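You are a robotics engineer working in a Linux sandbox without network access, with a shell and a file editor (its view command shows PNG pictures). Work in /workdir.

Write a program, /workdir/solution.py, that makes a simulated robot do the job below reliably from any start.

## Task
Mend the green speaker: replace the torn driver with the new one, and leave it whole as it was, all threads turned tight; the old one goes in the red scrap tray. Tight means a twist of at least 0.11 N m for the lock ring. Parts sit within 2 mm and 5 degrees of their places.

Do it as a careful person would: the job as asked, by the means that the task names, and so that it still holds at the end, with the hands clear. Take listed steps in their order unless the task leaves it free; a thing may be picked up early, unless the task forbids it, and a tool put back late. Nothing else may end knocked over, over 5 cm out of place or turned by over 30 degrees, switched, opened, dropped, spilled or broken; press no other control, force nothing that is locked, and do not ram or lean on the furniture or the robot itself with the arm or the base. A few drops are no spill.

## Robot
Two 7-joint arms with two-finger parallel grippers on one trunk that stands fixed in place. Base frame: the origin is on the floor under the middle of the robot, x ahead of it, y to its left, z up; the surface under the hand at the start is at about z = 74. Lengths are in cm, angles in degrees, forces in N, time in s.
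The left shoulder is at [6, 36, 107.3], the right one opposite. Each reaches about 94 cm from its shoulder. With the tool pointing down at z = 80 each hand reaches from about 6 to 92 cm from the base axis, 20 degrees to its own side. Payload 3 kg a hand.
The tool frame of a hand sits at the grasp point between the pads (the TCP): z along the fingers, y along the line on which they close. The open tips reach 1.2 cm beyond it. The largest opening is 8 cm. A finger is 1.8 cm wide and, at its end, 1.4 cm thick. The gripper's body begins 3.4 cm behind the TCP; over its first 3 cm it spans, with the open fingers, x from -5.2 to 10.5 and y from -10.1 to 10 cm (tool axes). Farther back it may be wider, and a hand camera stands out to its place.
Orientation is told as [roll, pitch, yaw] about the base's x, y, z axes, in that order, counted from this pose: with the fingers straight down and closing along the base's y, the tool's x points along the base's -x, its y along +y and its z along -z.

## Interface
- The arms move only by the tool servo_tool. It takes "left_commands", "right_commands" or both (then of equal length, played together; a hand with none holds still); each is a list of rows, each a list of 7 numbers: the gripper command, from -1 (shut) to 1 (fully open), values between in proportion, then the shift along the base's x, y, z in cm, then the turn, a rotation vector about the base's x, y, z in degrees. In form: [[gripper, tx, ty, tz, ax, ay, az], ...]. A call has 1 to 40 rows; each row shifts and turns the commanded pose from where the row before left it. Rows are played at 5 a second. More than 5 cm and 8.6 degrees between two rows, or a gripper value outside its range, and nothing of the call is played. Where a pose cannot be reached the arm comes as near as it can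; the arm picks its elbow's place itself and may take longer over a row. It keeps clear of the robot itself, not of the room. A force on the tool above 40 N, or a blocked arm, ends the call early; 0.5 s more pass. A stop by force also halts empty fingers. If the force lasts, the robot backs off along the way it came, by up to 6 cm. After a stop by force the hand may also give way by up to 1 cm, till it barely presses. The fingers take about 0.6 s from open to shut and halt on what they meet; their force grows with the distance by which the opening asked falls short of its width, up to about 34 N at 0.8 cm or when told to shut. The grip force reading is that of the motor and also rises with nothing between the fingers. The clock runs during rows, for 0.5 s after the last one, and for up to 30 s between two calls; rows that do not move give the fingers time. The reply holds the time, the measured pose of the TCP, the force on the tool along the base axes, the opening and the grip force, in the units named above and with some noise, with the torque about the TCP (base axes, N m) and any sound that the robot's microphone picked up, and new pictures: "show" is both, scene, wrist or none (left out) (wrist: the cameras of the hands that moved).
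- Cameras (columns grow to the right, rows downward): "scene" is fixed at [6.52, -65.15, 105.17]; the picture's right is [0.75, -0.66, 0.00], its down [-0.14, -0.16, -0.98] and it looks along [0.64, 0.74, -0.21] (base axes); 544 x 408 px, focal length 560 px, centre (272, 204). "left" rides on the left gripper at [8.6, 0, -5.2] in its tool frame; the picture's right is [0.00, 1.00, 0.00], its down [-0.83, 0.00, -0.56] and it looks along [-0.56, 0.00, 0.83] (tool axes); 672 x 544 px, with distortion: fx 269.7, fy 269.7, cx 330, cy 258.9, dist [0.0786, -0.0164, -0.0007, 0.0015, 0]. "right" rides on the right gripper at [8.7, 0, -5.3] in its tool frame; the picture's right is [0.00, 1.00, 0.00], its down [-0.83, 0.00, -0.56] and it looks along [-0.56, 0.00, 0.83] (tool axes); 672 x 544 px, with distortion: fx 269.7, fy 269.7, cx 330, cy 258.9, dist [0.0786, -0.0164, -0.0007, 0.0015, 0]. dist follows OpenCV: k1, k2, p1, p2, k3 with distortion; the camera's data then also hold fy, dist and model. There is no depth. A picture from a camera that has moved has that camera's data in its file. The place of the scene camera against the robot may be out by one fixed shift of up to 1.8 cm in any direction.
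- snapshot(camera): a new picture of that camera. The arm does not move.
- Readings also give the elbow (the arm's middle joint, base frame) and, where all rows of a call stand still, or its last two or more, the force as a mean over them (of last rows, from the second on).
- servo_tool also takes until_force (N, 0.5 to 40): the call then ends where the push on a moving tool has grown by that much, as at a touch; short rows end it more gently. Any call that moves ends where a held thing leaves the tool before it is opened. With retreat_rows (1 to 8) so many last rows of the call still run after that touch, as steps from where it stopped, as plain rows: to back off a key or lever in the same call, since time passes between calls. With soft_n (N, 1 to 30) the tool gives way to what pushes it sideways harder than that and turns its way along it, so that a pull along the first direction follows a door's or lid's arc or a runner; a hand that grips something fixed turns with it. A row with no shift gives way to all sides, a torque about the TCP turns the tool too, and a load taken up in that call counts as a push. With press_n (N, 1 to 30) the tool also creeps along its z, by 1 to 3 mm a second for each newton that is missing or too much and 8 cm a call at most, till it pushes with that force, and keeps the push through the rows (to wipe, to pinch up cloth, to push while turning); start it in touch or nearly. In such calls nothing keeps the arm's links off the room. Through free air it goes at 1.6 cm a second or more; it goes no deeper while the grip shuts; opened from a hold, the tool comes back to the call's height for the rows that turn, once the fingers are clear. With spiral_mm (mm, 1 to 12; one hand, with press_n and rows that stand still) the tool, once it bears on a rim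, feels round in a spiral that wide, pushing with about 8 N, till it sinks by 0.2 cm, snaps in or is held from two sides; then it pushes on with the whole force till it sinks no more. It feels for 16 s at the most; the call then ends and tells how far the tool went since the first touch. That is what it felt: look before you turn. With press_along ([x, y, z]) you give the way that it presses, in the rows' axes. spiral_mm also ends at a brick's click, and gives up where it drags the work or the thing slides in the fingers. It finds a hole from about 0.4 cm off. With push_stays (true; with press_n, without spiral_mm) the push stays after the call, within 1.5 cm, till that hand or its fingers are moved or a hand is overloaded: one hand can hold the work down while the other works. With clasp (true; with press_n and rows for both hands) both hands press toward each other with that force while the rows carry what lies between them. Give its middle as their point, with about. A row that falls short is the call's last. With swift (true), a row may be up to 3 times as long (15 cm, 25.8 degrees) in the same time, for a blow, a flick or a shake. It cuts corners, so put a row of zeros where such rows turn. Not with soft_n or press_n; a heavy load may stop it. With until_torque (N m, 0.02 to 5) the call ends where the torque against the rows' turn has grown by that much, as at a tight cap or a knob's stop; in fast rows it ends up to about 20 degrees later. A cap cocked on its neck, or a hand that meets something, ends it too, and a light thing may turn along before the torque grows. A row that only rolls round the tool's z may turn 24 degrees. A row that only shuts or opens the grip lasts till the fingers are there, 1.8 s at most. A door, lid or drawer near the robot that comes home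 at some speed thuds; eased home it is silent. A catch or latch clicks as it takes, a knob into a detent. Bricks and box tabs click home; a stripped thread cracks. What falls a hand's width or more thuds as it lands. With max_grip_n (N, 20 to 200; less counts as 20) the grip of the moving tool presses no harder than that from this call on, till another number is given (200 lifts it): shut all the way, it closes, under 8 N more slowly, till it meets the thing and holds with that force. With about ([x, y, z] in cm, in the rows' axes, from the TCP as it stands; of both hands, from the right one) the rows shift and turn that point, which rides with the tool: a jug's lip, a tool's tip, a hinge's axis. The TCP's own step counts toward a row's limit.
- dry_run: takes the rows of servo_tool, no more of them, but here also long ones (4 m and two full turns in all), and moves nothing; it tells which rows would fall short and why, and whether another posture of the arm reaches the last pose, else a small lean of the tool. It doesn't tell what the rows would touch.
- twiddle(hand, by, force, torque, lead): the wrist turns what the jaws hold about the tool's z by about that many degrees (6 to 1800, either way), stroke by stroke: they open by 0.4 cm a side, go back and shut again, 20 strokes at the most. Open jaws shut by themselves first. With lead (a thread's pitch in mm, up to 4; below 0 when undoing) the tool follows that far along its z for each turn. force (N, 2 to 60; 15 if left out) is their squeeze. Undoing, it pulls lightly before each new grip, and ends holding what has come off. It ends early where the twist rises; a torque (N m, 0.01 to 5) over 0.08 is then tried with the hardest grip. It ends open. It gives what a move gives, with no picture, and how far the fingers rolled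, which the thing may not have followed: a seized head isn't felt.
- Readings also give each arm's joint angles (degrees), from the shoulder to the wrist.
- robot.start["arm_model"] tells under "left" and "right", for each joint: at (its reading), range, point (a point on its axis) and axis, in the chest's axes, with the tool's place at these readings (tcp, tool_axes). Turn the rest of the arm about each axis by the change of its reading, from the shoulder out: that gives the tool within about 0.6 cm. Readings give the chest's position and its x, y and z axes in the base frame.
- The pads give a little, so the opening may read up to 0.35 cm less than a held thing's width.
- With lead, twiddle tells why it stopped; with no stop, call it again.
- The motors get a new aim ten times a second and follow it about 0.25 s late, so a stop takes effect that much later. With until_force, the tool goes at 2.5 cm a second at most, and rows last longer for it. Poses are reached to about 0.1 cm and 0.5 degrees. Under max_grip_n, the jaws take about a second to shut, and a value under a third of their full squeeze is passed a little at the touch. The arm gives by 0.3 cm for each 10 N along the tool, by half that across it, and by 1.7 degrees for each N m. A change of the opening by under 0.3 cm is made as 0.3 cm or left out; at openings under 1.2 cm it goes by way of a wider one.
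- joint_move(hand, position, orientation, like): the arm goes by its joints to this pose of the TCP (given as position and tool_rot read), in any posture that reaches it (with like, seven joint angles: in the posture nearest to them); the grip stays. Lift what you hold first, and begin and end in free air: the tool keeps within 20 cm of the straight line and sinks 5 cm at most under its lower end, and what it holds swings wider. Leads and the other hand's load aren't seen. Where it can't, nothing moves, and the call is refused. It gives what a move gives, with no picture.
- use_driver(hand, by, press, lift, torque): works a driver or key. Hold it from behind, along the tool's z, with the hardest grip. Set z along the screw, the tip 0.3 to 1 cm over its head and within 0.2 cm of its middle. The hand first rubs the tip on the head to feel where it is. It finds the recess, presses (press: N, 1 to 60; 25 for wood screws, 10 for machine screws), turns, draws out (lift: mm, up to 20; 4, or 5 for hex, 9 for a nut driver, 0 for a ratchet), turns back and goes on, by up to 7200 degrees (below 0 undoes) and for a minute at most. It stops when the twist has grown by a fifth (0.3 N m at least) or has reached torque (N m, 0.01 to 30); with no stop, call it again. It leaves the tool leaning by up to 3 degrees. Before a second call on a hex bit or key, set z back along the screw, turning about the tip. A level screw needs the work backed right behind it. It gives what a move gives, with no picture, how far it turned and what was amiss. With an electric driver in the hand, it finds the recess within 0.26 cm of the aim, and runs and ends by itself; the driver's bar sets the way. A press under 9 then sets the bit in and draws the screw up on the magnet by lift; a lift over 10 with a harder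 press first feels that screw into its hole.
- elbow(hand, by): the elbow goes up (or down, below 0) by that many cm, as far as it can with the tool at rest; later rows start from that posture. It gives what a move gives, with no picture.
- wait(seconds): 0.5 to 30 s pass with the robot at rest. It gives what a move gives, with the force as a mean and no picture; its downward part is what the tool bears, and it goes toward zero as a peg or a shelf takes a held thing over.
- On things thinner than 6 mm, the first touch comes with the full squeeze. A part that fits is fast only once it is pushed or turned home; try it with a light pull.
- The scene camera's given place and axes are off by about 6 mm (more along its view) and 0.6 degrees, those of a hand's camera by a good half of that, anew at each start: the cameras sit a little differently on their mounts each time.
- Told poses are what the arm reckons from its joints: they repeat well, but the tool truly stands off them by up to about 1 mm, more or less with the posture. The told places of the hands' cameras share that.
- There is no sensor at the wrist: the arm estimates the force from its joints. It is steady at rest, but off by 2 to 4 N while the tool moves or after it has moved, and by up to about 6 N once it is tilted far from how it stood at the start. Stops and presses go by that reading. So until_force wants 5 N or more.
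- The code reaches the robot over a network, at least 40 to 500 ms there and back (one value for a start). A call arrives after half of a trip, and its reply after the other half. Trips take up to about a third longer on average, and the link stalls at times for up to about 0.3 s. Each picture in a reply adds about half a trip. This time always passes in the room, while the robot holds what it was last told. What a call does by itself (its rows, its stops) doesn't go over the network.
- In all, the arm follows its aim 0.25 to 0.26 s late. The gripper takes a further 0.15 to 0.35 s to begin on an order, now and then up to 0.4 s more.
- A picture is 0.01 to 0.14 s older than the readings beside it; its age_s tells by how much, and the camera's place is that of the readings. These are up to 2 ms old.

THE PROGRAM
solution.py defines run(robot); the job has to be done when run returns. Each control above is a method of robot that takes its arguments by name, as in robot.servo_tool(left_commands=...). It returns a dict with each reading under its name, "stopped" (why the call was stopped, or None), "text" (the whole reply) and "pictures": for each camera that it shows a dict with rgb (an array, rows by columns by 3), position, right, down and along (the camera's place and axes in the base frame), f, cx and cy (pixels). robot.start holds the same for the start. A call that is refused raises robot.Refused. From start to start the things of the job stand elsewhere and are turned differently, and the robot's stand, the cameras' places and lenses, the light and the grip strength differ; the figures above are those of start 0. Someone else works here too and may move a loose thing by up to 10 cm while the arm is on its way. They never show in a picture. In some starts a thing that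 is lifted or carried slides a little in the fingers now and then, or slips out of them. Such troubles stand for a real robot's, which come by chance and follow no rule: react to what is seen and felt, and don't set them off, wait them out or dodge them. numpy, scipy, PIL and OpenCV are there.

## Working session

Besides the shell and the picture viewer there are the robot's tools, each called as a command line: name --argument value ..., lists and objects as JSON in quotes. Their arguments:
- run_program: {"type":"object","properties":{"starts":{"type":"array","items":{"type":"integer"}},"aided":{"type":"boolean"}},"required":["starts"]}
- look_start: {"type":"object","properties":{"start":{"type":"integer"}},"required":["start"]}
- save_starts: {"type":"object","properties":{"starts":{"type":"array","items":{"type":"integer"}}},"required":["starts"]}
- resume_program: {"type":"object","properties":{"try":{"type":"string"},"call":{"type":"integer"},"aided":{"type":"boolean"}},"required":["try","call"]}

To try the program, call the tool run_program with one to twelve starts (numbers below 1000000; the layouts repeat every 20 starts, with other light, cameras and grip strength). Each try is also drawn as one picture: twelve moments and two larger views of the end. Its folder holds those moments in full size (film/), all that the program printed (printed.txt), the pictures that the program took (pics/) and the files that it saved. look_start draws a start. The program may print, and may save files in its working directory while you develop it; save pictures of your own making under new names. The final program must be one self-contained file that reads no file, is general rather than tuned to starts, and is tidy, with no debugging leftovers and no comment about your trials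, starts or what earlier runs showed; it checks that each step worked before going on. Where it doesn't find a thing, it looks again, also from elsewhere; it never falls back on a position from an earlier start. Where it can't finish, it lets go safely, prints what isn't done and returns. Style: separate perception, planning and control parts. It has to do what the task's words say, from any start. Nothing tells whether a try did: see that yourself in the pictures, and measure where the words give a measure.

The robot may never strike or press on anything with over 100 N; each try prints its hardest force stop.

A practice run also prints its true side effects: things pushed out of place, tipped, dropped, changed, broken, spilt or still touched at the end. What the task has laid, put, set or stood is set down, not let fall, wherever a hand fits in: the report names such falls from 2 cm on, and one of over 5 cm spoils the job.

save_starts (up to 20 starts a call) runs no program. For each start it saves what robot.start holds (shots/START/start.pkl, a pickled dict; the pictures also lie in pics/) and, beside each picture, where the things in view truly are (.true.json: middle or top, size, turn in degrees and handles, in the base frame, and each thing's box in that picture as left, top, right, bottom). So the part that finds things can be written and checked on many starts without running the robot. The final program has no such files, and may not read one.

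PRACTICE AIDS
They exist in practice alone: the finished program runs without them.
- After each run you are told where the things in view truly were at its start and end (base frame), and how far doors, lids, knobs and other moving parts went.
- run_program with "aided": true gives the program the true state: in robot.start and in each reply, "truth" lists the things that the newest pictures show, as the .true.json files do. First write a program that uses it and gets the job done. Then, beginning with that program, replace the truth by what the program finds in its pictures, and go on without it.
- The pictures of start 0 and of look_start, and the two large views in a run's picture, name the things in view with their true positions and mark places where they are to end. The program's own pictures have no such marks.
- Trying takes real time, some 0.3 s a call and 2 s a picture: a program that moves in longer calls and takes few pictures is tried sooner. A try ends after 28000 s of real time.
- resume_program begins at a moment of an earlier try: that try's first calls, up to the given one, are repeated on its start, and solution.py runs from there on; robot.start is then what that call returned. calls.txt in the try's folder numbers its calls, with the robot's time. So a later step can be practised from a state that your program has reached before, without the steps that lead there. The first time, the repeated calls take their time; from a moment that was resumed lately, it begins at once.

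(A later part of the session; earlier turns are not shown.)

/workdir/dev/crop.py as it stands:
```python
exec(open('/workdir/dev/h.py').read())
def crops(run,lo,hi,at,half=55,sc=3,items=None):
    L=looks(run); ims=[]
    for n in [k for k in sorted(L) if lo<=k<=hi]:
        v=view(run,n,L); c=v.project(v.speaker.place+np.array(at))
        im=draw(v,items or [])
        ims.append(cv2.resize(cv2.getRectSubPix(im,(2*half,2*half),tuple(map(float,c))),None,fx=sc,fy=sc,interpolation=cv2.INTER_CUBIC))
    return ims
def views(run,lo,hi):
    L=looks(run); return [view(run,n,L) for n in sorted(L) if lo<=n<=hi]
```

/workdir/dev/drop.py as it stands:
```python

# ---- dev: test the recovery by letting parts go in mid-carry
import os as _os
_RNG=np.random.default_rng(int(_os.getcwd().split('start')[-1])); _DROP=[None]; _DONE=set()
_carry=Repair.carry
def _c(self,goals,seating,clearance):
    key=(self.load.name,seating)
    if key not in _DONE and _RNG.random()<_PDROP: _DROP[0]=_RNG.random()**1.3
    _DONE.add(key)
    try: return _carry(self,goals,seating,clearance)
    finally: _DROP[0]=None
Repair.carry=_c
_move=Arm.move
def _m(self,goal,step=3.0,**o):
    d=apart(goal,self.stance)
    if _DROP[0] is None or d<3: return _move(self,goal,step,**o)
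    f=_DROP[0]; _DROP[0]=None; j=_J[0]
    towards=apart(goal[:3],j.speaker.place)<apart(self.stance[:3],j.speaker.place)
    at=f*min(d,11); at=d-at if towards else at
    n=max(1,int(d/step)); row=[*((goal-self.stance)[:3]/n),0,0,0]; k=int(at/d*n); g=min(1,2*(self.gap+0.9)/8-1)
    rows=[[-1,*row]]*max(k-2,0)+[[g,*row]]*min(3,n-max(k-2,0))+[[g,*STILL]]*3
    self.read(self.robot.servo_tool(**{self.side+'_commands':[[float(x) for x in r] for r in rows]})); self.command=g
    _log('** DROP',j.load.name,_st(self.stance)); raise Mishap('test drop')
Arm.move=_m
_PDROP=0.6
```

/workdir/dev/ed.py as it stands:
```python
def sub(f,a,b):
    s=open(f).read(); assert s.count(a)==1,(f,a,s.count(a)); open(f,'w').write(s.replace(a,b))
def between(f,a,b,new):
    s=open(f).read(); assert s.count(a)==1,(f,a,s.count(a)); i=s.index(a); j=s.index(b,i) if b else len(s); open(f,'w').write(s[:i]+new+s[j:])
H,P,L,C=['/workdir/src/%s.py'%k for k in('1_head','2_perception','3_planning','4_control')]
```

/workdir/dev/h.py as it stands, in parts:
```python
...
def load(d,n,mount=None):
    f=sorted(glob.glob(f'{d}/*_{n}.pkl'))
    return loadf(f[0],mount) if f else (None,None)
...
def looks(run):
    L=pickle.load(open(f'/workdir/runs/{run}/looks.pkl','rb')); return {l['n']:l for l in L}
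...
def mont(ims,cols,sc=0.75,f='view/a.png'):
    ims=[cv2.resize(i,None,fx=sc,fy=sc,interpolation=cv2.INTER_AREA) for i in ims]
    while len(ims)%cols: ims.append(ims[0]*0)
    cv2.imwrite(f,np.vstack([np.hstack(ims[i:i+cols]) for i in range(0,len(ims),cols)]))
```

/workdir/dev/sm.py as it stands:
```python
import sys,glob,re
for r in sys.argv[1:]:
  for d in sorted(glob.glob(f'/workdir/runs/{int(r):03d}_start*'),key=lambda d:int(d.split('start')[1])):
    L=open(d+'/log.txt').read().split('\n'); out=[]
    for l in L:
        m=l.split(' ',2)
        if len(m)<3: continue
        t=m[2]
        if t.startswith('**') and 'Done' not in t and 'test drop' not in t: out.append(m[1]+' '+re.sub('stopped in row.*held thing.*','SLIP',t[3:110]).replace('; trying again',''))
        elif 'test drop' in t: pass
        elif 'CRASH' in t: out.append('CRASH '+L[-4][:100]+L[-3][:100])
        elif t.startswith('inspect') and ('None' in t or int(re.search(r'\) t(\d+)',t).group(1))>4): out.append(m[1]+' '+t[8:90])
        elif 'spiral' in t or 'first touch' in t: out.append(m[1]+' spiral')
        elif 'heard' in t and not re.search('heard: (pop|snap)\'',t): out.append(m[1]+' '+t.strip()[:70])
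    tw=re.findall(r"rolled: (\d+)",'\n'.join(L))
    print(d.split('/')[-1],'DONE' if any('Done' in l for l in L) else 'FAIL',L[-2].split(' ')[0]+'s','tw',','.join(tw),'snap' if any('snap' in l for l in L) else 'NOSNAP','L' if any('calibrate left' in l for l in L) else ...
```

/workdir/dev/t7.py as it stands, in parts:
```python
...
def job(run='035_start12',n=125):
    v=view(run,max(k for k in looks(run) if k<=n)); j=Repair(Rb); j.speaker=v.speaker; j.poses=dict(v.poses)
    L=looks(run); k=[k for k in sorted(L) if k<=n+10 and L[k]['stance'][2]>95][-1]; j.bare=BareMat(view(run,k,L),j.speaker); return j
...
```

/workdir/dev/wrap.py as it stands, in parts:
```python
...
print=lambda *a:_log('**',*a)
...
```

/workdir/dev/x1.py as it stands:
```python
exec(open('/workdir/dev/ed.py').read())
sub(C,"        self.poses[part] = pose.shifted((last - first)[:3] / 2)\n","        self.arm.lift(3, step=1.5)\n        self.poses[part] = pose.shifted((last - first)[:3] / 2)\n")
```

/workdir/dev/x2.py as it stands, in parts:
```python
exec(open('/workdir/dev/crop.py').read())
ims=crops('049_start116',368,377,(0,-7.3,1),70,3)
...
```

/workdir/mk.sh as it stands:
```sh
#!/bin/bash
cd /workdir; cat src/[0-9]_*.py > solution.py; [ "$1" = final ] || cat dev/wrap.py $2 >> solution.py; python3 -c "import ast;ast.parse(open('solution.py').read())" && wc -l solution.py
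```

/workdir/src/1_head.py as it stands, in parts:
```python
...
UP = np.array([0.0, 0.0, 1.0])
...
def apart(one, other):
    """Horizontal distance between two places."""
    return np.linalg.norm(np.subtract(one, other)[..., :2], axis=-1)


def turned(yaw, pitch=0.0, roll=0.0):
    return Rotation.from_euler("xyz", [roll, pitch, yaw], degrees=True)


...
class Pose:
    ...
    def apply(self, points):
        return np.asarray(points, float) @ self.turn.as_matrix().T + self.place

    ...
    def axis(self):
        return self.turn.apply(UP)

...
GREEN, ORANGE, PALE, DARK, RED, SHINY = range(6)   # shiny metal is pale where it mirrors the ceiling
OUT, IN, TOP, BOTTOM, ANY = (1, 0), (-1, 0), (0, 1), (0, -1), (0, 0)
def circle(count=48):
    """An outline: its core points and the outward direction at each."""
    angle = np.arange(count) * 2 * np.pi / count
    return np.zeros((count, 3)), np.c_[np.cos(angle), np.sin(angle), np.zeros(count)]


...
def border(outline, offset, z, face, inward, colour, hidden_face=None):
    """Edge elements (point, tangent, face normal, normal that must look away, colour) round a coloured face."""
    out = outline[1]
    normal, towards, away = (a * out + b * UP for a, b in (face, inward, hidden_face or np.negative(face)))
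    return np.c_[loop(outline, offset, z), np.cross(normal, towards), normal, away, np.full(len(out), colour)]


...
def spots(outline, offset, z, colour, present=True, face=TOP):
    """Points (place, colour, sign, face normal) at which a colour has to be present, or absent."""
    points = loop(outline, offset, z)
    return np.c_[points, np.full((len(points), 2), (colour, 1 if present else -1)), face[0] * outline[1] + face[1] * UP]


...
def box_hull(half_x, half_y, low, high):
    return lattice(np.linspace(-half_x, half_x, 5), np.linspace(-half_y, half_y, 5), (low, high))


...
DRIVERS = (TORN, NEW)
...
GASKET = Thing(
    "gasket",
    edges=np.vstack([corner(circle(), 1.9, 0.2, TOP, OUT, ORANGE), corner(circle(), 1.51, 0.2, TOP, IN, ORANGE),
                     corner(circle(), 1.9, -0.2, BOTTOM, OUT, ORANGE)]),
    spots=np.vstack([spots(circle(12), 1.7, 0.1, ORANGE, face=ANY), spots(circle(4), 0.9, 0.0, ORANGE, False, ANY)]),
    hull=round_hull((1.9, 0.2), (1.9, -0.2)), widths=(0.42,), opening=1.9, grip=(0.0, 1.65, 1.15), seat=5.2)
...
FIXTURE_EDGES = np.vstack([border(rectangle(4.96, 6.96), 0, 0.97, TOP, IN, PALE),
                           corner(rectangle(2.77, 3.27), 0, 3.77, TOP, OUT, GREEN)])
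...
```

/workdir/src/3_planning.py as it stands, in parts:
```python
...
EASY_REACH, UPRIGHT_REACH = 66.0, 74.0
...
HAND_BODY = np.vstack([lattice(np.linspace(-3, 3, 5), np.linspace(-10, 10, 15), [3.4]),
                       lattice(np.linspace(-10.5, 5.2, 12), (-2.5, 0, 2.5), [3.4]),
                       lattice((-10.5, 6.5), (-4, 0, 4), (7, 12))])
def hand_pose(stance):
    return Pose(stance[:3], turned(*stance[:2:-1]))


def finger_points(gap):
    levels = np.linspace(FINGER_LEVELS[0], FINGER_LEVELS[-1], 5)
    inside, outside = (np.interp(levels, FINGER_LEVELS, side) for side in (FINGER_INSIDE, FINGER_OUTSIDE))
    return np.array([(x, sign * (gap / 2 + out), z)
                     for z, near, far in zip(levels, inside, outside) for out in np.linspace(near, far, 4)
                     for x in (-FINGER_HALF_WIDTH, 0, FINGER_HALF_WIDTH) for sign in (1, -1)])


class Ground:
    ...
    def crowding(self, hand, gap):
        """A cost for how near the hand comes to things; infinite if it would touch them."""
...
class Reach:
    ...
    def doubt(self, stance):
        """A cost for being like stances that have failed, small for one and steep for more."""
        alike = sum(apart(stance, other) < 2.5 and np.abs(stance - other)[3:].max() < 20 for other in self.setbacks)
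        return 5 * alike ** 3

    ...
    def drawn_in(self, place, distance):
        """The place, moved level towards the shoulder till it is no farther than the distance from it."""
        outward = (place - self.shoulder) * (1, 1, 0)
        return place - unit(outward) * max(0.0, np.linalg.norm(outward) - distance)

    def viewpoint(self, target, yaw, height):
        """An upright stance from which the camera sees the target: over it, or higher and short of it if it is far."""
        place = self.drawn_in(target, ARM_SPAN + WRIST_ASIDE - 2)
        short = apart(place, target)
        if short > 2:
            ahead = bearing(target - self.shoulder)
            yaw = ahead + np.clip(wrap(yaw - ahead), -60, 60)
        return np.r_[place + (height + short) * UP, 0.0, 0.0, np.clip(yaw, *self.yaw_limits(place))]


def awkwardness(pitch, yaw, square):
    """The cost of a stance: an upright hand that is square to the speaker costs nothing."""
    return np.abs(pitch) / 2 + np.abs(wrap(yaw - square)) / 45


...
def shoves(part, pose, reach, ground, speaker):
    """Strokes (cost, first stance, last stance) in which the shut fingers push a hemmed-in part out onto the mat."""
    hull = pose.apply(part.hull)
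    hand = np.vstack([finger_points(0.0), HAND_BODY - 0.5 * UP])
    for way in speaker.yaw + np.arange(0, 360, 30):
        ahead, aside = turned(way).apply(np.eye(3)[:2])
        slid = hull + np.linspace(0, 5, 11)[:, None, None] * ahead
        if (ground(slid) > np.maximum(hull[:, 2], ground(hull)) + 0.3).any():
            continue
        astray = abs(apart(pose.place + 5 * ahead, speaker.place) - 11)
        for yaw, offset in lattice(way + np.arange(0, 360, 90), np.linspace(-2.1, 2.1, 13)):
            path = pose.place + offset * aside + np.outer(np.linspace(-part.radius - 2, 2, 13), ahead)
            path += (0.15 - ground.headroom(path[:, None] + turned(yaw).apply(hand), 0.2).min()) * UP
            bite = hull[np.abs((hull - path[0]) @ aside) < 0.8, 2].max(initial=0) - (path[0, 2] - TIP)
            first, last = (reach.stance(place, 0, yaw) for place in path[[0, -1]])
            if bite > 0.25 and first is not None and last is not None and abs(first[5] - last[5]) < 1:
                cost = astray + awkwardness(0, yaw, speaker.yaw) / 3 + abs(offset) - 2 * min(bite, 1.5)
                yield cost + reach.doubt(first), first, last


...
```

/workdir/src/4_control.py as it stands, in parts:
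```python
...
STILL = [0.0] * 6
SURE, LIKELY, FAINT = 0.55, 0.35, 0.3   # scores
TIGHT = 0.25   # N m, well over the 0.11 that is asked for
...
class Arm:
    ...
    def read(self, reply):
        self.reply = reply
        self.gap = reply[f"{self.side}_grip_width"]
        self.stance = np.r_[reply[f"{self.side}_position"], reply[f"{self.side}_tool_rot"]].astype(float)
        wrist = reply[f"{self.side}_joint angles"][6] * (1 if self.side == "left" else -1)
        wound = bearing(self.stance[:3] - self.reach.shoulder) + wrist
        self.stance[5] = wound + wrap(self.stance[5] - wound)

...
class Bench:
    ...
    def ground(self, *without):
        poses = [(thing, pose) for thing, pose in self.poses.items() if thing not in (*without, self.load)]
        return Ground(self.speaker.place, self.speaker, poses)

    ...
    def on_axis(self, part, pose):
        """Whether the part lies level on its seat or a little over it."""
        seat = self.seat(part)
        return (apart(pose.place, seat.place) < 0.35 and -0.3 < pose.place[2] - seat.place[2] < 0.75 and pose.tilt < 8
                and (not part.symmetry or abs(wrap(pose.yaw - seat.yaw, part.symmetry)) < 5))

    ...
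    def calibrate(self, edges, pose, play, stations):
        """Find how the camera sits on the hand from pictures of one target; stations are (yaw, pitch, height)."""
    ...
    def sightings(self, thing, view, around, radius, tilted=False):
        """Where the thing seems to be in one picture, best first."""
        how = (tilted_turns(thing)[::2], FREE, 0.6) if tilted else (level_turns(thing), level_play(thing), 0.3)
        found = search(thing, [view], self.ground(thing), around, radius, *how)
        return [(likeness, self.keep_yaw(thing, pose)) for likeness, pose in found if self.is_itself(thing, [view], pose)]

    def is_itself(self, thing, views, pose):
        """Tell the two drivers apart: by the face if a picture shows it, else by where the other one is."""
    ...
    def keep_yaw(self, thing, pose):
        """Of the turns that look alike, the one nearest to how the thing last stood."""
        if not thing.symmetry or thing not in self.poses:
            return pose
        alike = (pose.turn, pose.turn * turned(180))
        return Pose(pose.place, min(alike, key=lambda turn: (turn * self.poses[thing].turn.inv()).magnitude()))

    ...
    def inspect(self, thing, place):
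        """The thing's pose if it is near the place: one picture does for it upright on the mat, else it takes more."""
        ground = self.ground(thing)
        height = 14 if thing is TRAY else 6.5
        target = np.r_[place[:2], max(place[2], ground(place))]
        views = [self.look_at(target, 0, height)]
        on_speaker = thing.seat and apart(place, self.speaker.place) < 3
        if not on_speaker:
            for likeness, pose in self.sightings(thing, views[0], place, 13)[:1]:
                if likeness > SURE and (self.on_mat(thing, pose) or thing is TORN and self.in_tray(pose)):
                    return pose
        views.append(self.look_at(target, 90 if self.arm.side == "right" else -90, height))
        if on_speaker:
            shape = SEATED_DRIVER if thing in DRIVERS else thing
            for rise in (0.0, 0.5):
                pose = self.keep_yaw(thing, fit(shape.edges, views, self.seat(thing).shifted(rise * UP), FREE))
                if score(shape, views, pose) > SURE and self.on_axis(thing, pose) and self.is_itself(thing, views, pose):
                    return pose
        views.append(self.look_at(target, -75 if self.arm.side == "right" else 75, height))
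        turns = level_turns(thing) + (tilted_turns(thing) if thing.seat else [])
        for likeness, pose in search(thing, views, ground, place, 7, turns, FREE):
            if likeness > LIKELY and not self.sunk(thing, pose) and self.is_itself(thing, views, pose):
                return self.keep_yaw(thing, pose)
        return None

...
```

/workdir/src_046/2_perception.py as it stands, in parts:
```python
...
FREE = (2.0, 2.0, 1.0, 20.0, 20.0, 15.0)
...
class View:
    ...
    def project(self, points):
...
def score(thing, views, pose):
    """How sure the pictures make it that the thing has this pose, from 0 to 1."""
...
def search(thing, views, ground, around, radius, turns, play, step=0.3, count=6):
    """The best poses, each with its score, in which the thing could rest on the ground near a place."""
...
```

View /workdir/view/a.png

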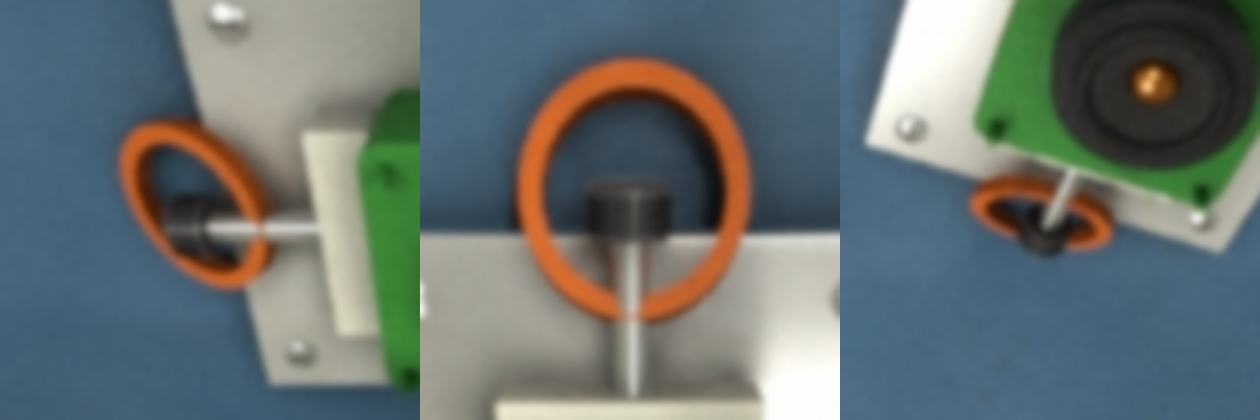

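```bash
cd /workdir && python3 - <<'E'
exec(open('/workdir/dev/ed.py').read())
sub(L,'''        if (ground(slid) > np.maximum(hull[:, 2], ground(hull)) + 0.3).any():
            continue
        astray = abs(apart(pose.place + 5 * ahead, speaker.place) - 11)
''','''        blocked = (ground(slid) > np.maximum(hull[:, 2], ground(hull)) + 0.3).any(0).mean()
        astray = abs(apart(pose.place + 5 * ahead, speaker.place) - 11) + 10 * (blocked > 0) + 30 * blocked
''')
sub(L,"place + (height + short) * UP","place + min(height + short, 28) * UP")
sub(C,"SURE, LIKELY, FAINT = 0.55, 0.35, 0.3   # scores","SURE, FAIR, LIKELY, FAINT = 0.55, 0.45, 0.35, 0.3   # scores")
sub(C,'''        for likeness, pose in search(thing, views, ground, place, 7, turns, FREE):
            if likeness > LIKELY and''','''        enough = LIKELY if thing in DRIVERS else FAIR   # a toppled driver shows few edges
        for likeness, pose in search(thing, views, ground, place, 7, turns, FREE):
            if likeness > enough and''')
E
cat > dev/t10.py <<'E'
exec(open('/workdir/dev/t7.py').read().split("if __name__")[0])
for run,n in (('049_start116',377),('045_start102',157)):
    L=looks(run); j=job(run,n); S=j.speaker.place; g=j.ground(GASKET)
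    p=Pose(S+((-0.09,-7.47,1.11) if n==377 else (0.34,-7.48,0.97)),turned(0,0,24)); t=time.time()
    o=sorted(shoves(GASKET,p,j.arms['right'].reach,g,j.speaker),key=lambda o:o[0])
    for c,a,b in o[:4]: print(round(c,1),a-(*S,0,0,0),b-(*S,0,0,0))
    print(len(o),time.time()-t)
E
python3 dev/t10.py; python3 dev/t7.py
```

```text
19.7 [ 3.81 -9.21  1.35  0.    0.   90.08] [-2.09 -9.22  1.35  0.    0.   90.08]
19.9 [-3.99 -9.23  1.35  0.    0.   90.08] [ 1.91 -9.22  1.35  0.    0.   90.08]
20.1 [ 3.81 -9.56  1.35  0.    0.   90.08] [-2.09 -9.57  1.35  0.    0.   90.08]
20.2 [-3.99 -9.58  1.35  0.    0.   90.08] [ 1.91 -9.57  1.35  0.    0.   90.08]
4 0.10941338539123535
20.8 [-3.55 -9.24  1.35  0.    0.   90.17] [ 2.35 -9.22  1.35  0.    0.   90.17]
21.2 [-3.55 -9.59  1.35  0.    0.   90.17] [ 2.35 -9.57  1.35  0.    0.   90.17]
21.2 [ 4.25 -9.22  1.35  0.    0.   90.17] [-1.65 -9.24  1.35  0.    0.   90.17]
21.5 [ 4.25 -9.57  1.35  0.    0.   90.17] [-1.65 -9.59  1.35  0.    0.   90.17]
4 0.1036980152130127
new driver (7.2, -2.9) 180 0 [(np.float64(-1.2), array([5.79, 1.  , 2.35, 0.  , 0.  , 0.15]), array([ 5.81, -4.9 ,  2.35,  0.  ,  0.  ,  0.15]))]
new driver (-8, -8) 180 0 right [ -8.06  -8.23   1.44   0.   -20.    75.15] -> [ -1.59 -14.71   2.41   0.    50.   -59.85] tilt 110 0.5s
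new driver (-2, -14) 67 0 right [ -1.7  -14.     2.48   0.   -25.   180.  ] -> [ -1.76 -14.41   2.65   0.    42.   -59.85] tilt 0 0.4s
new driver (-2, -14) 67 90 right [ -2.1  -13.61   2.42   0.    35.   105.  ] -> [ -2.36 -14.     2.93   0.   -31.28   0.15] tilt 14 0.4s
new driver (-2, -14) 67 180 right [ -2.45 -14.     2.38   0.    40.   180.  ] -> [ -2.32 -14.     2.75   0.   -27.     0.15] tilt 0 0.3s
new driver (8, -8) 67 30 right [  8.    -8.     2.54   0.     0.   195.  ] -> [ -1.85 -14.55   2.76   0.    55.   -74.85] tilt 18 0.3s
lock ring (-2, -14) 180 0 right [ -2.3  -14.     1.71   0.   -25.     0.15] -> [ -1.78 -14.81   2.85   0.    55.   -74.85] tilt 100 2.3s
lock ring (-2, -14) 90 40 right [ -1.71 -13.95   2.93   0.   -25.   190.  ] -> [ -1.73 -14.46   2.36   0.    50.   -59.85] tilt 33 0.6s
lock ring (0, 0.3) 23 40 right [ 0.14  0.42  6.11  0.   15.   40.  ] -> [ -2.09 -14.03   1.49   0.    -8.    15.15] tilt 0 0.4s
new driver (-2, -14) 0 0 right [ -2.   -14.     3.1    0.     0.     0.15] -> [ -2.   -14.     3.1    0.     0.     0.15] tilt 0 0.2s
gasket (0, 1.8) 33 90 right [  0.     0.42   6.6    0.     0.   180.  ] -> [ -1.   -14.62   2.8    0.     0.     0.15] tilt 33 0.5s
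grille (-2, -14) 0 0 right [ -2.   -14.     1.62   0.     0.    90.  ] -> [-3.   15.    1.62  0.   -0.    0.15] tilt 0 0.1s
new driver (7.2, -2.9) 180 0 right [  7.44  -2.9    1.44   0.   -20.   179.85] -> [ -8.17 -11.     2.43   0.    50.    -0.15] tilt 110 0.8s
new driver (-8, -8) 180 0 right [ -8.17  -8.17   1.44   0.   -20.    44.85] -> [ -8.17 -11.     2.43   0.    50.    -0.15] tilt 110 2.7s
new driver (-2, -14) 67 0 right [ -1.46 -14.     2.3    0.    50.     0.  ] -> [ -9.2  -11.     2.8    0.   -17.    -0.15] tilt 0 0.5s
new driver (-2, -14) 67 90 right [ -2.1  -13.61   2.42   0.    35.   105.  ] -> [ -9.36 -11.     2.93   0.   -31.28  -0.15] tilt 14 0.4s
new driver (-2, -14) 67 180 right [ -2.54 -14.     2.3    0.    50.   180.  ] -> [ -9.2  -11.     2.8    0.   -17.    -0.15] tilt 0 0.4s
new driver (8, -8) 67 30 right [ 8.46 -7.73  3.69  0.   50.   30.  ] -> [ -9.2  -11.     2.8    0.   -17.    -0.15] tilt 0 0.4s
lock ring (-2, -14) 180 0 right [ -2.29 -13.92   1.71   0.   -25.   -15.15] -> [ -8.78 -11.81   2.83   0.    55.   -75.15] tilt 100 2.2s
lock ring (-2, -14) 90 40 right [ -1.66 -13.94   3.09   0.   -30.   190.  ] -> [-5.27 16.    2.37  0.   50.   -0.15] tilt 31 0.5s
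lock ring (0, 0.3) 23 40 right [ 0.23  0.49  6.07  0.   25.   40.  ] -> [ -8.98 -11.     1.5    0.     2.    -0.15] tilt 0 0.5s
new driver (-2, -14) 0 0 right [ -2.   -14.     3.1    0.     0.    -0.15] -> [ -9.   -11.     3.1    0.     0.    -0.15] tilt 0 0.2s
gasket (0, 1.8) 33 90 right [  0.     0.42   6.6    0.     0.   180.  ] -> [-2.   15.38  2.8   0.    0.   -0.15] tilt 33 0.5s
grille (-2, -14) 0 0 right [ -2.   -14.     4.22   0.     0.     0.  ] -> [-3.   15.    1.62  0.    0.   -0.15] tilt 0 0.1s
```

```bash
cd /workdir && for f in src/*.py; do awk -v f=$f 'length>120{print f":"NR": "length": "$0}' $f; done; python3 - <<'E'
import ast,re,glob
src=''.join(open(f).read() for f in sorted(glob.glob('/workdir/src/[0-9]_*.py')))
t=ast.parse(src); names=set()
for n in ast.walk(t):
    if isinstance(n,(ast.FunctionDef,ast.ClassDef)): names.add(n.name)
    elif isinstance(n,ast.Name) and isinstance(n.ctx,ast.Store): names.add(n.id)
    elif isinstance(n,ast.Attribute) and isinstance(n.ctx,ast.Store): names.add(n.attr)
    elif isinstance(n,ast.alias): names.add(n.asname or n.name)
    elif isinstance(n,ast.arg): names.add(n.arg)
print([n for n in names if len(re.findall(r'\b'+n+r'\b',src))<2])
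for f in ast.walk(t):
    if isinstance(f,ast.FunctionDef):
        st={n.id for n in ast.walk(f) if isinstance(n,ast.Name) and isinstance(n.ctx,ast.Store)}|{a.arg for a in f.args.args}
        ld={n.id for n in ast.walk(f) if isinstance(n,ast.Name) and isinstance(n.ctx,ast.Load)}
        u=st-ld-{'_','self'}
        if u: print(f.name,u)
E
```

```text
src/1_head.py:209: 129:                      spots(rectangle(2.6, 3.1, 2), 0, -1.15, GREEN, face=BOTTOM), spots(circle(4), 1.0, 0.0, GREEN, face=BOTTOM),
src/1_head.py:212: 123:     hull=box_hull(2.8, 3.3, -1.15, 1.15), symmetry=180, widths=(6.58, 5.58), opening=8.0, grip=(0.0, 0.0, 0.47), seat=4.95)
src/1_head.py:218: 129:                      border(circle(), 1.56, 0.8, IN, BOTTOM, SHINY, BOTTOM), border(circle(), 1.95, -0.8, IN, TOP, SHINY, TOP)]),
src/2_perception.py:96: 121:         offset = offsets[best] + np.clip((after - before) / np.maximum(8 * peak - 4 * (before + after), 1e-4), -0.5, 0.5)
src/3_planning.py:139: 123:         slope, skew = (0, 0) if level else np.degrees(np.arctan2([axis[0], abs(axis[1])], [axis[2], np.hypot(*axis[::2])]))
src/3_planning.py:151: 123:                 cost = awkwardness(pitch, yaw, square) / (1 if upright else 5) + abs(pitch - slope) / 20 + skew + 10 * rise
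src/3_planning.py:175: 122:     """The cost and stance that best put the held part at a goal, as near to upright as may be; None if over the limit."""
src/3_planning.py:237: 121:         first, last = (np.r_[reach.drawn_in(end[:3], UPRIGHT_REACH)[:2], level, 0, 0, end[5]] if abs(end[4]) > 6 else end
src/4_control.py:196: 122:         points = np.vstack([HAND_BODY, finger_points(arm.gap)] + ([self.hold.apply(self.load.hull)] if self.load else []))
src/4_control.py:214: 123:             self.calibrate(FIXTURE_EDGES, self.speaker, (0.1, 0.1, 0.1, 0, 0, 0.5), ((0, 0, 11), (0, 20, 16), (-90, 0, 9)))
src/4_control.py:278: 122:         return [(likeness, self.keep_yaw(thing, pose)) for likeness, pose in found if self.is_itself(thing, [view], pose)]
src/4_control.py:310: 121:         for likeness, pose in self.sightings(thing, view, *((last.place, 13) if last else (self.speaker.place, 30)))[:1]:
src/4_control.py:354: 121:                 if score(shape, views, pose) > SURE and self.on_axis(thing, pose) and self.is_itself(thing, views, pose):
['__mul__']
```

```bash
cd /workdir && cp -r src src_049 && python3 - <<'E'
exec(open('/workdir/dev/ed.py').read())
sub(H,'''GREEN, face=BOTTOM), spots(circle(4), 1.0, 0.0, GREEN, face=BOTTOM),''','''GREEN, face=BOTTOM),
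                     spots(circle(4), 1.0, 0.0, GREEN, face=BOTTOM),''')
sub(H,'''    hull=box_hull(2.8, 3.3, -1.15, 1.15), symmetry=180, widths=(6.58, 5.58),''','''    hull=box_hull(2.8, 3.3, -1.15, 1.15), symmetry=180,
    widths=(6.58, 5.58),''')
sub(H,'''SHINY, BOTTOM), border(circle(), 1.95''','''SHINY, BOTTOM),
                     border(circle(), 1.95''')
sub(P,'''        offset = offsets[best] + np.clip((after - before) / np.maximum(8 * peak - 4 * (before + after), 1e-4), -0.5, 0.5)
''','''        between = (after - before) / np.maximum(8 * peak - 4 * (before + after), 1e-4)
        offset = offsets[best] + np.clip(between, -0.5, 0.5)
''')
sub(L,'''        slope, skew = (0, 0) if level else np.degrees(np.arctan2([axis[0], abs(axis[1])], [axis[2], np.hypot(*axis[::2])]))
        if part is GASKET:
            slope = skew = 0
        elif skew > 30:
            continue
''','''        slope, skew = np.degrees(np.arctan2([axis[0], abs(axis[1])], [axis[2], np.hypot(axis[0], axis[2])]))
        if level or part is GASKET:
            slope = skew = 0
        elif skew > 30:
            continue
''')
sub(L,'''                cost = awkwardness(pitch, yaw, square) / (1 if upright else 5) + abs(pitch - slope) / 20 + skew + 10 * rise
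                yield cost + reach.doubt(stance) + ground.crowding(hand_pose(stance), part.opening), stance
''','''                cost = awkwardness(pitch, yaw, square) / (1 if upright else 5) + abs(pitch - slope) / 20 + skew
                cost += 10 * rise + reach.doubt(stance) + ground.crowding(hand_pose(stance), part.opening)
                yield cost, stance
''')
sub(L,'''"""The cost and stance that best put the held part at a goal, as near to upright as may be; None if over the limit."""''',
 '''"""The cost and stance that best stand the held part at one of the goals; None if the cost is over the limit."""''')
sub(L,'''        first, last = (np.r_[reach.drawn_in(end[:3], UPRIGHT_REACH)[:2], level, 0, 0, end[5]] if abs(end[4]) > 6 else end
                       for end in stops)
''','''        first, last = (np.r_[reach.drawn_in(end[:3], UPRIGHT_REACH)[:2], level, 0, 0, end[5]]
                       if abs(end[4]) > 6 else end for end in stops)
''')
sub(C,'''        points = np.vstack([HAND_BODY, finger_points(arm.gap)] + ([self.hold.apply(self.load.hull)] if self.load else []))
''','''        load = [self.hold.apply(self.load.hull)] if self.load else []
        points = np.vstack([HAND_BODY, finger_points(arm.gap), *load])
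''')
sub(C,'''            self.calibrate(FIXTURE_EDGES, self.speaker, (0.1, 0.1, 0.1, 0, 0, 0.5), ((0, 0, 11), (0, 20, 16), (-90, 0, 9)))
''','''            stations = ((0, 0, 11), (0, 20, 16), (-90, 0, 9))
            self.calibrate(FIXTURE_EDGES, self.speaker, (0.1, 0.1, 0.1, 0, 0, 0.5), stations)
''')
sub(C,'''        return [(likeness, self.keep_yaw(thing, pose)) for likeness, pose in found if self.is_itself(thing, [view], pose)]
''','''        return [(likeness, self.keep_yaw(thing, pose))
                for likeness, pose in found if self.is_itself(thing, [view], pose)]
''')
sub(C,'''        for likeness, pose in self.sightings(thing, view, *((last.place, 13) if last else (self.speaker.place, 30)))[:1]:
''','''        around, radius = (last.place, 13) if last else (self.speaker.place, 30)
        for likeness, pose in self.sightings(thing, view, around, radius)[:1]:
''')
sub(C,'''                if score(shape, views, pose) > SURE and self.on_axis(thing, pose) and self.is_itself(thing, views, pose):
''','''                if (score(shape, views, pose) > SURE and self.on_axis(thing, pose)
                        and self.is_itself(thing, views, pose)):
''')
E
for f in src/*.py; do awk -v f=$f 'length>120{print f":"NR": "length": "$0}' $f; done; python3 dev/t7.py | head -12; ./mk.sh dev dev/drop.py
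```

```text
new driver (7.2, -2.9) 180 0 [(np.float64(-1.2), array([5.79, 1.  , 2.35, 0.  , 0.  , 0.15]), array([ 5.81, -4.9 ,  2.35,  0.  ,  0.  ,  0.15]))]
new driver (-8, -8) 180 0 right [ -8.06  -8.23   1.44   0.   -20.    75.15] -> [ -1.59 -14.71   2.41   0.    50.   -59.85] tilt 110 0.5s
new driver (-2, -14) 67 0 right [ -1.7  -14.     2.48   0.   -25.   180.  ] -> [ -1.76 -14.41   2.65   0.    42.   -59.85] tilt 0 0.4s
new driver (-2, -14) 67 90 right [ -2.1  -13.61   2.42   0.    35.   105.  ] -> [ -2.36 -14.     2.93   0.   -31.28   0.15] tilt 14 0.4s
new driver (-2, -14) 67 180 right [ -2.45 -14.     2.38   0.    40.   180.  ] -> [ -2.32 -14.     2.75   0.   -27.     0.15] tilt 0 0.3s
new driver (8, -8) 67 30 right [  8.    -8.     2.54   0.     0.   195.  ] -> [ -1.85 -14.55   2.76   0.    55.   -74.85] tilt 18 0.3s
lock ring (-2, -14) 180 0 right [ -2.3  -14.     1.71   0.   -25.     0.15] -> [ -1.78 -14.81   2.85   0.    55.   -74.85] tilt 100 2.4s
lock ring (-2, -14) 90 40 right [ -1.71 -13.95   2.93   0.   -25.   190.  ] -> [ -1.73 -14.46   2.36   0.    50.   -59.85] tilt 33 0.7s
lock ring (0, 0.3) 23 40 right [ 0.14  0.42  6.11  0.   15.   40.  ] -> [ -2.09 -14.03   1.49   0.    -8.    15.15] tilt 0 0.4s
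new driver (-2, -14) 0 0 right [ -2.   -14.     3.1    0.     0.     0.15] -> [ -2.   -14.     3.1    0.     0.     0.15] tilt 0 0.2s
gasket (0, 1.8) 33 90 right [  0.     0.42   6.6    0.     0.   180.  ] -> [ -1.   -14.62   2.8    0.     0.     0.15] tilt 33 0.5s
grille (-2, -14) 0 0 right [ -2.   -14.     1.62   0.     0.    90.  ] -> [-3.   15.    1.62  0.   -0.    0.15] tilt 0 0.1s
1529 solution.py
```

run_program --starts '[116,102,119,120]' --aided true

```text
start 116: the program ran to its end; ended at 425 s after 169 calls; force stops 0; side effects: mend grille on the floor; picture: runs/050_start116/film.png
truly, at the start (base frame, cm): new driver middle [75.2, 1.9, 75.3], turned 105.0 degrees; green grille middle [64.5, 2.0, 79.0], turned -90.0 degrees; scrap top [72.5, 19.0, 74.4], turned -90.0 degrees; red plug middle [59.0, 26.0, 74.5], turned -180.0 degrees; red plug middle [63.0, 25.6, 74.5], turned -180.0 degrees; red plug middle [55.0, 25.2, 74.5], turned -180.0 degrees; red scrap tray middle [72.5, 19.0, 75.5], turned -90.0 degrees; red audio lead middle [63.0, 41.0, 74.2]; red audio lead middle [59.0, 41.4, 74.2]; red audio lead middle [55.0, 40.6, 74.2]
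truly, at the end (base frame, cm): new driver middle [75.2, 1.9, 75.3], turned 105.0 degrees; orange gasket middle [64.5, 2.0, 79.2], turned -90.0 degrees; lock ring middle [64.5, 2.0, 78.9], turned -90.0 degrees; green grille middle [31.2, -66.1, 1.1], turned 134.0 degrees; torn driver middle [64.5, 2.0, 77.9], turned -90.0 degrees; scrap top [72.5, 19.0, 74.4], turned -90.0 degrees; red plug middle [55.0, 56.0, 74.5], turned 0.0 degrees; red audio lead middle [55.0, 40.6, 74.2]; slim white plug middle [53.0, 62.0, 74.4], turned -180.0 degrees; red audio lead middle [59.0, 41.4, 74.2]; slim white plug middle [57.0, 61.4, 74.4], turned -180.0 degrees; red audio lead middle [63.0, 41.0, 74.2]; red plug middle [63.0, 56.4, 74.5], turned 0.0 degrees; slim white plug middle [61.0, 61.8, 74.4], turned -180.0 degrees; red plug middle [55.0, 25.2, 74.5], turned -180.0 degrees; red plug middle [59.0, 26.0, 74.5], turned -180.0 degrees

start 102: the program ran to its end; ended at 1064 s after 548 calls; force stops 0; side effects: none; picture: runs/050_start102/film.png
truly, at the start (base frame, cm): new driver middle [58.5, -14.8, 75.3], turned -70.0 degrees; green grille middle [64.5, 2.0, 79.0], turned -90.0 degrees; scrap top [72.5, 19.0, 74.4], turned -90.0 degrees; red plug middle [59.0, 26.0, 74.5], turned 180.0 degrees; red plug middle [55.0, 25.2, 74.5], turned 180.0 degrees; red plug middle [63.0, 25.6, 74.5], turned 180.0 degrees; red scrap tray middle [72.5, 19.0, 75.5], turned -90.0 degrees; red audio lead middle [55.0, 40.6, 74.2]; red audio lead middle [59.0, 41.4, 74.2]; red audio lead middle [63.0, 41.0, 74.2]
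truly, at the end (base frame, cm): green grille middle [64.5, 2.0, 79.0], turned -90.0 degrees; torn driver middle [72.4, 18.9, 75.7], turned -2.0 degrees; scrap top [72.5, 19.0, 74.4], turned -90.0 degrees; red audio lead middle [55.0, 40.6, 74.2]; red audio lead middle [59.0, 41.4, 74.2]; red audio lead middle [63.0, 41.0, 74.2]; slim white plug middle [61.0, 61.8, 74.4], turned 180.0 degrees; red plug middle [55.0, 25.2, 74.5], turned 180.0 degrees; red plug middle [59.0, 26.0, 74.5], turned 180.0 degrees

start 119: the program ran to its end; ended at 1059 s after 440 calls; force stops 0; side effects: none; picture: runs/050_start119/film.png
truly, at the start (base frame, cm): new driver middle [54.8, -16.9, 75.3], turned 77.0 degrees; green grille middle [64.5, -13.0, 79.0], turned -90.0 degrees; scrap top [72.5, 4.0, 74.4], turned -90.0 degrees; red plug middle [55.0, 10.2, 74.5], turned -180.0 degrees; red plug middle [59.0, 11.0, 74.5], turned -180.0 degrees; red plug middle [63.0, 10.6, 74.5], turned -180.0 degrees; red audio lead middle [55.0, 25.6, 74.2]; red audio lead middle [59.0, 26.4, 74.2]; red audio lead middle [63.0, 26.0, 74.2]; red scrap tray middle [72.5, 4.0, 75.5], turned -90.0 degrees; red plug middle [55.0, 41.0, 74.5], turned 0.0 degrees; red plug middle [59.0, 41.8, 74.5], turned 0.0 degrees; red plug middle [63.0, 41.4, 74.5], turned 0.0 degrees
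truly, at the end (base frame, cm): new driver middle [64.5, -13.0, 77.9], turned -122.0 degrees; orange gasket middle [64.5, -13.0, 79.2], turned -91.0 degrees; lock ring middle [64.5, -13.0, 78.9], turned -101.0 degrees; green grille middle [50.6, -9.4, 76.8], turned -53.0 degrees; torn driver middle [72.8, 3.6, 75.9], turned -117.0 degrees; scrap top [72.8, 4.2, 74.4], turned -89.0 degrees; red plug middle [55.0, 41.0, 74.5], turned 0.0 degrees; red plug middle [59.0, 41.8, 74.5], turned 0.0 degrees; red plug middle [63.0, 41.4, 74.5], turned 0.0 degrees; red audio lead middle [55.0, 25.6, 74.2]; red audio lead middle [59.0, 26.4, 74.2]

start 120: the program ran to its end; ended at 1207 s after 579 calls; force stops 1, the hardest at 40 N; side effects: none; picture: runs/050_start120/film.png
truly, at the start (base frame, cm): new driver middle [56.7, -23.8, 75.3], turned 48.0 degrees; green grille middle [64.5, -8.0, 79.0], turned -90.0 degrees; scrap top [72.5, 9.0, 74.4], turned -90.0 degrees; red plug middle [59.0, 16.0, 74.5], turned -180.0 degrees; red plug middle [55.0, 15.2, 74.5], turned -180.0 degrees; red plug middle [63.0, 15.6, 74.5], turned -180.0 degrees; red audio lead middle [55.0, 30.6, 74.2]; red audio lead middle [59.0, 31.4, 74.2]; red audio lead middle [63.0, 31.0, 74.2]; red scrap tray middle [72.5, 9.0, 75.5], turned -90.0 degrees; red plug middle [55.0, 46.0, 74.5], turned 0.0 degrees; red plug middle [59.0, 46.8, 74.5], turned 0.0 degrees; red plug middle [63.0, 46.4, 74.5], turned 0.0 degrees; slim white plug middle [57.0, 51.4, 74.4], turned -180.0 degrees; slim white plug middle [61.0, 51.8, 74.4], turned -180.0 degrees; slim white plug middle [53.0, 52.0, 74.4], turned -180.0 degrees
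truly, at the end (base frame, cm): new driver middle [64.5, -7.9, 77.9], turned 39.0 degrees; orange gasket middle [64.6, -8.0, 79.2], turned -85.0 degrees; lock ring middle [13.7, -14.0, 5.4], turned 134.0 degrees; green grille middle [52.2, -7.0, 75.1], turned -114.0 degrees; torn driver middle [72.0, 9.7, 75.7], turned -132.0 degrees; scrap top [72.8, 9.8, 74.4], turned -92.0 degrees; slim white plug middle [61.0, 51.8, 74.4], turned -180.0 degrees; red audio lead middle [55.0, 30.6, 74.2]; red audio lead middle [59.0, 31.4, 74.2]; red audio lead middle [63.0, 31.0, 74.2]
```

```bash
cd /workdir && python3 dev/sm.py 50 | sed 's/ | true [^;]*//g' | sed -E 's/(#[0-9]+ [a-z ]+ None; ){3,}/[None...] /g'
```

```text
050_start102 DONE 1064s tw 822 snap L #36 DROP grille (-7.56,-0.03,8.25)(-0,0,0); #47 grille (-10.18,-0.40,1.20) t180 y-176 s0.95; #79 grille (7.13,-14.17,2.79) t90 y123 s0.88; #155 DROP gasket (-5.40,5.77,7.65)(-0,0,-0); #166 gasket (-0.76,0.52,5.26) t15 y1 s0.97; #216 DROP torn driver (4.57,9.60,8.51)(0,0,0); #227 torn driver (12.20,7.43,0.52) t179 y-78 s0.87; #251 torn driver (7.88,16.65,1.00) t180 y173 s0.83; #277 DROP new driver (-3.04,-8.39,8.48)(-0,-0,0); #288 new driver (-4.91,-9.72,1.82) t66 y-4 s0.76; #305 DROP new driver (-5.76,-3.22,6.65)(0,-0,-84); #321 new driver (-7.21,-1.63,0.54) t178 y176 s0.86; #349 new driver (-0.95,-14.58,1.85) t67 y18 s0.65; #408 DROP gasket (-4.05,0.04,7.47)(0,0,-0); #483 DROP lock ring (-5.28,-6.16,8.22)(0,-0,-0)
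050_start116 FAIL 425s tw  snap L #36 ~ servo_t ['heard: thud'] (1,-1,-0); #36 DROP grille (-9.96,0.03,8.16)(0,0,0); #48 grille None; #63 grille None; #74 grille (26.21,15.69,4.63) t88 y-97 s0.83; #91 grille: stopped in row 4 (left hand): the force on the tool changed by as much as was asked; the commanded ; #103 grille (25.12,14.86,5.93) t92 y93 s0.56; #111 grille: stopped in row 6 (left hand): the force on the tool changed by as much as was asked; the commanded ; #124 grille (26.23,15.78,4.83) t88 y-100 s0.83; #131 grille: stopped in row 5 (left hand): the force on the tool changed by as much as was asked; the commanded ; #144 grille (25.89,15.69,5.53) t86 y-104 s0.53; #149 grille: stopped in row 4 (left hand): the force on the tool changed by as much as was asked; the commanded ; #163 grille (28.75,15.90,5.00) t51 y-56 s0.29; #166 Stopped: no hand can get at the grille. Not done: take off the grille, take off the lock ring, take off the
050_start119 FAIL 1058s tw 834 snap L #112 DROP torn driver (3.67,7.61,8.52)(-0,-0,0); #124 torn driver (3.08,9.11,1.87) t67 y-30 s0.64; #156 torn driver (9.06,16.37,2.23) t66 y-4 s0.39; #172 DROP new driver (-3.91,-1.53,8.55)(0,0,-0); #183 new driver (-6.92,0.05,1.93) t64 y4 s0.50; #190 new driver: the new driver had to be pushed free; #201 new driver (-9.40,-3.42,1.95) t63 y-8 s0.54; #229 DROP new driver (-8.18,4.10,6.41)(0,0,-118); #245 new driver None; #257 new driver (-7.48,-4.35,1.87) t66 y-21 s0.45; #359 DROP lock ring (-1.27,-7.94,8.11)(-0,0,-0); #392 spiral; #413 DROP grille (-4.05,2.39,8.23)(0,-0,1); #424 grille None; #435 grille (26.09,17.76,4.78) t90 y68 s1.00; #437 Stopped: no hand can get at the grille. Not done: snap the grille on.
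050_start120 FAIL 1206s tw  snap L #57 DROP lock ring (-3.88,4.72,8.26)(-0,0,0); #68 lock ring (-0.04,2.76,5.23) t37 y-2 s0.73; #146 DROP torn driver (2.70,5.72,8.54)(-0,-0,-0); #158 torn driver (3.04,8.69,0.92) t168 y-7 s0.63; #182 torn driver (7.39,17.56,0.97) t180 y-180 s0.88; #209 DROP new driver (-0.95,-1.92,8.45)(0,0,0); #220 new driver None; #235 new driver (-6.08,-19.35,1.83) t67 y-7 s0.41; #248 new driver: SLIP; #264 new driver: SLIP; #276 new driver None; #291 new driver (-8.28,-3.54,0.41) t178 y178 s0.88; #298 new driver: stopped in row 9 (right hand): the force on the tool passed its limit at 40 N (the readings are; #310 new driver (-8.28,-3.54,0.43) t179 y176 s0.86; #342 new driver (-4.60,-13.72,0.43) t178 y169 s0.81; #377 new driver (2.30,-14.61,1.85) t67 y16 s0.58; #472 ~ servo_t ['heard: thud, thud'] (-0,1,1); #472 DROP lock ring (-2.56,3.13,8.21)(0,0,0); [None...] #576 Stopped: the lock ring is not to be found. Not done: screw the lock ring tight, snap the grille on.
```

```bash
cd /workdir && python3 - <<'E'
exec(open('/workdir/dev/crop.py').read())
V=views('050_start119',414,436); print([v.l['n'] for v in V])
ims=[]
for v in V:
    im=np.ascontiguousarray(v.rgb[...,::-1]).astype(np.uint8); c=v.project(v.speaker.place+(26.09,17.76,4.78)); cv2.circle(im,tuple(c.astype(int)),12,(0,255,255),2); cv2.putText(im,str(v.l['n']),(5,22),0,0.8,(0,255,255),2); ims.append(im)
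mont(ims,4,0.55)
E
```

```text
[417, 419, 424, 426, 427, 429, 431, 435]
```

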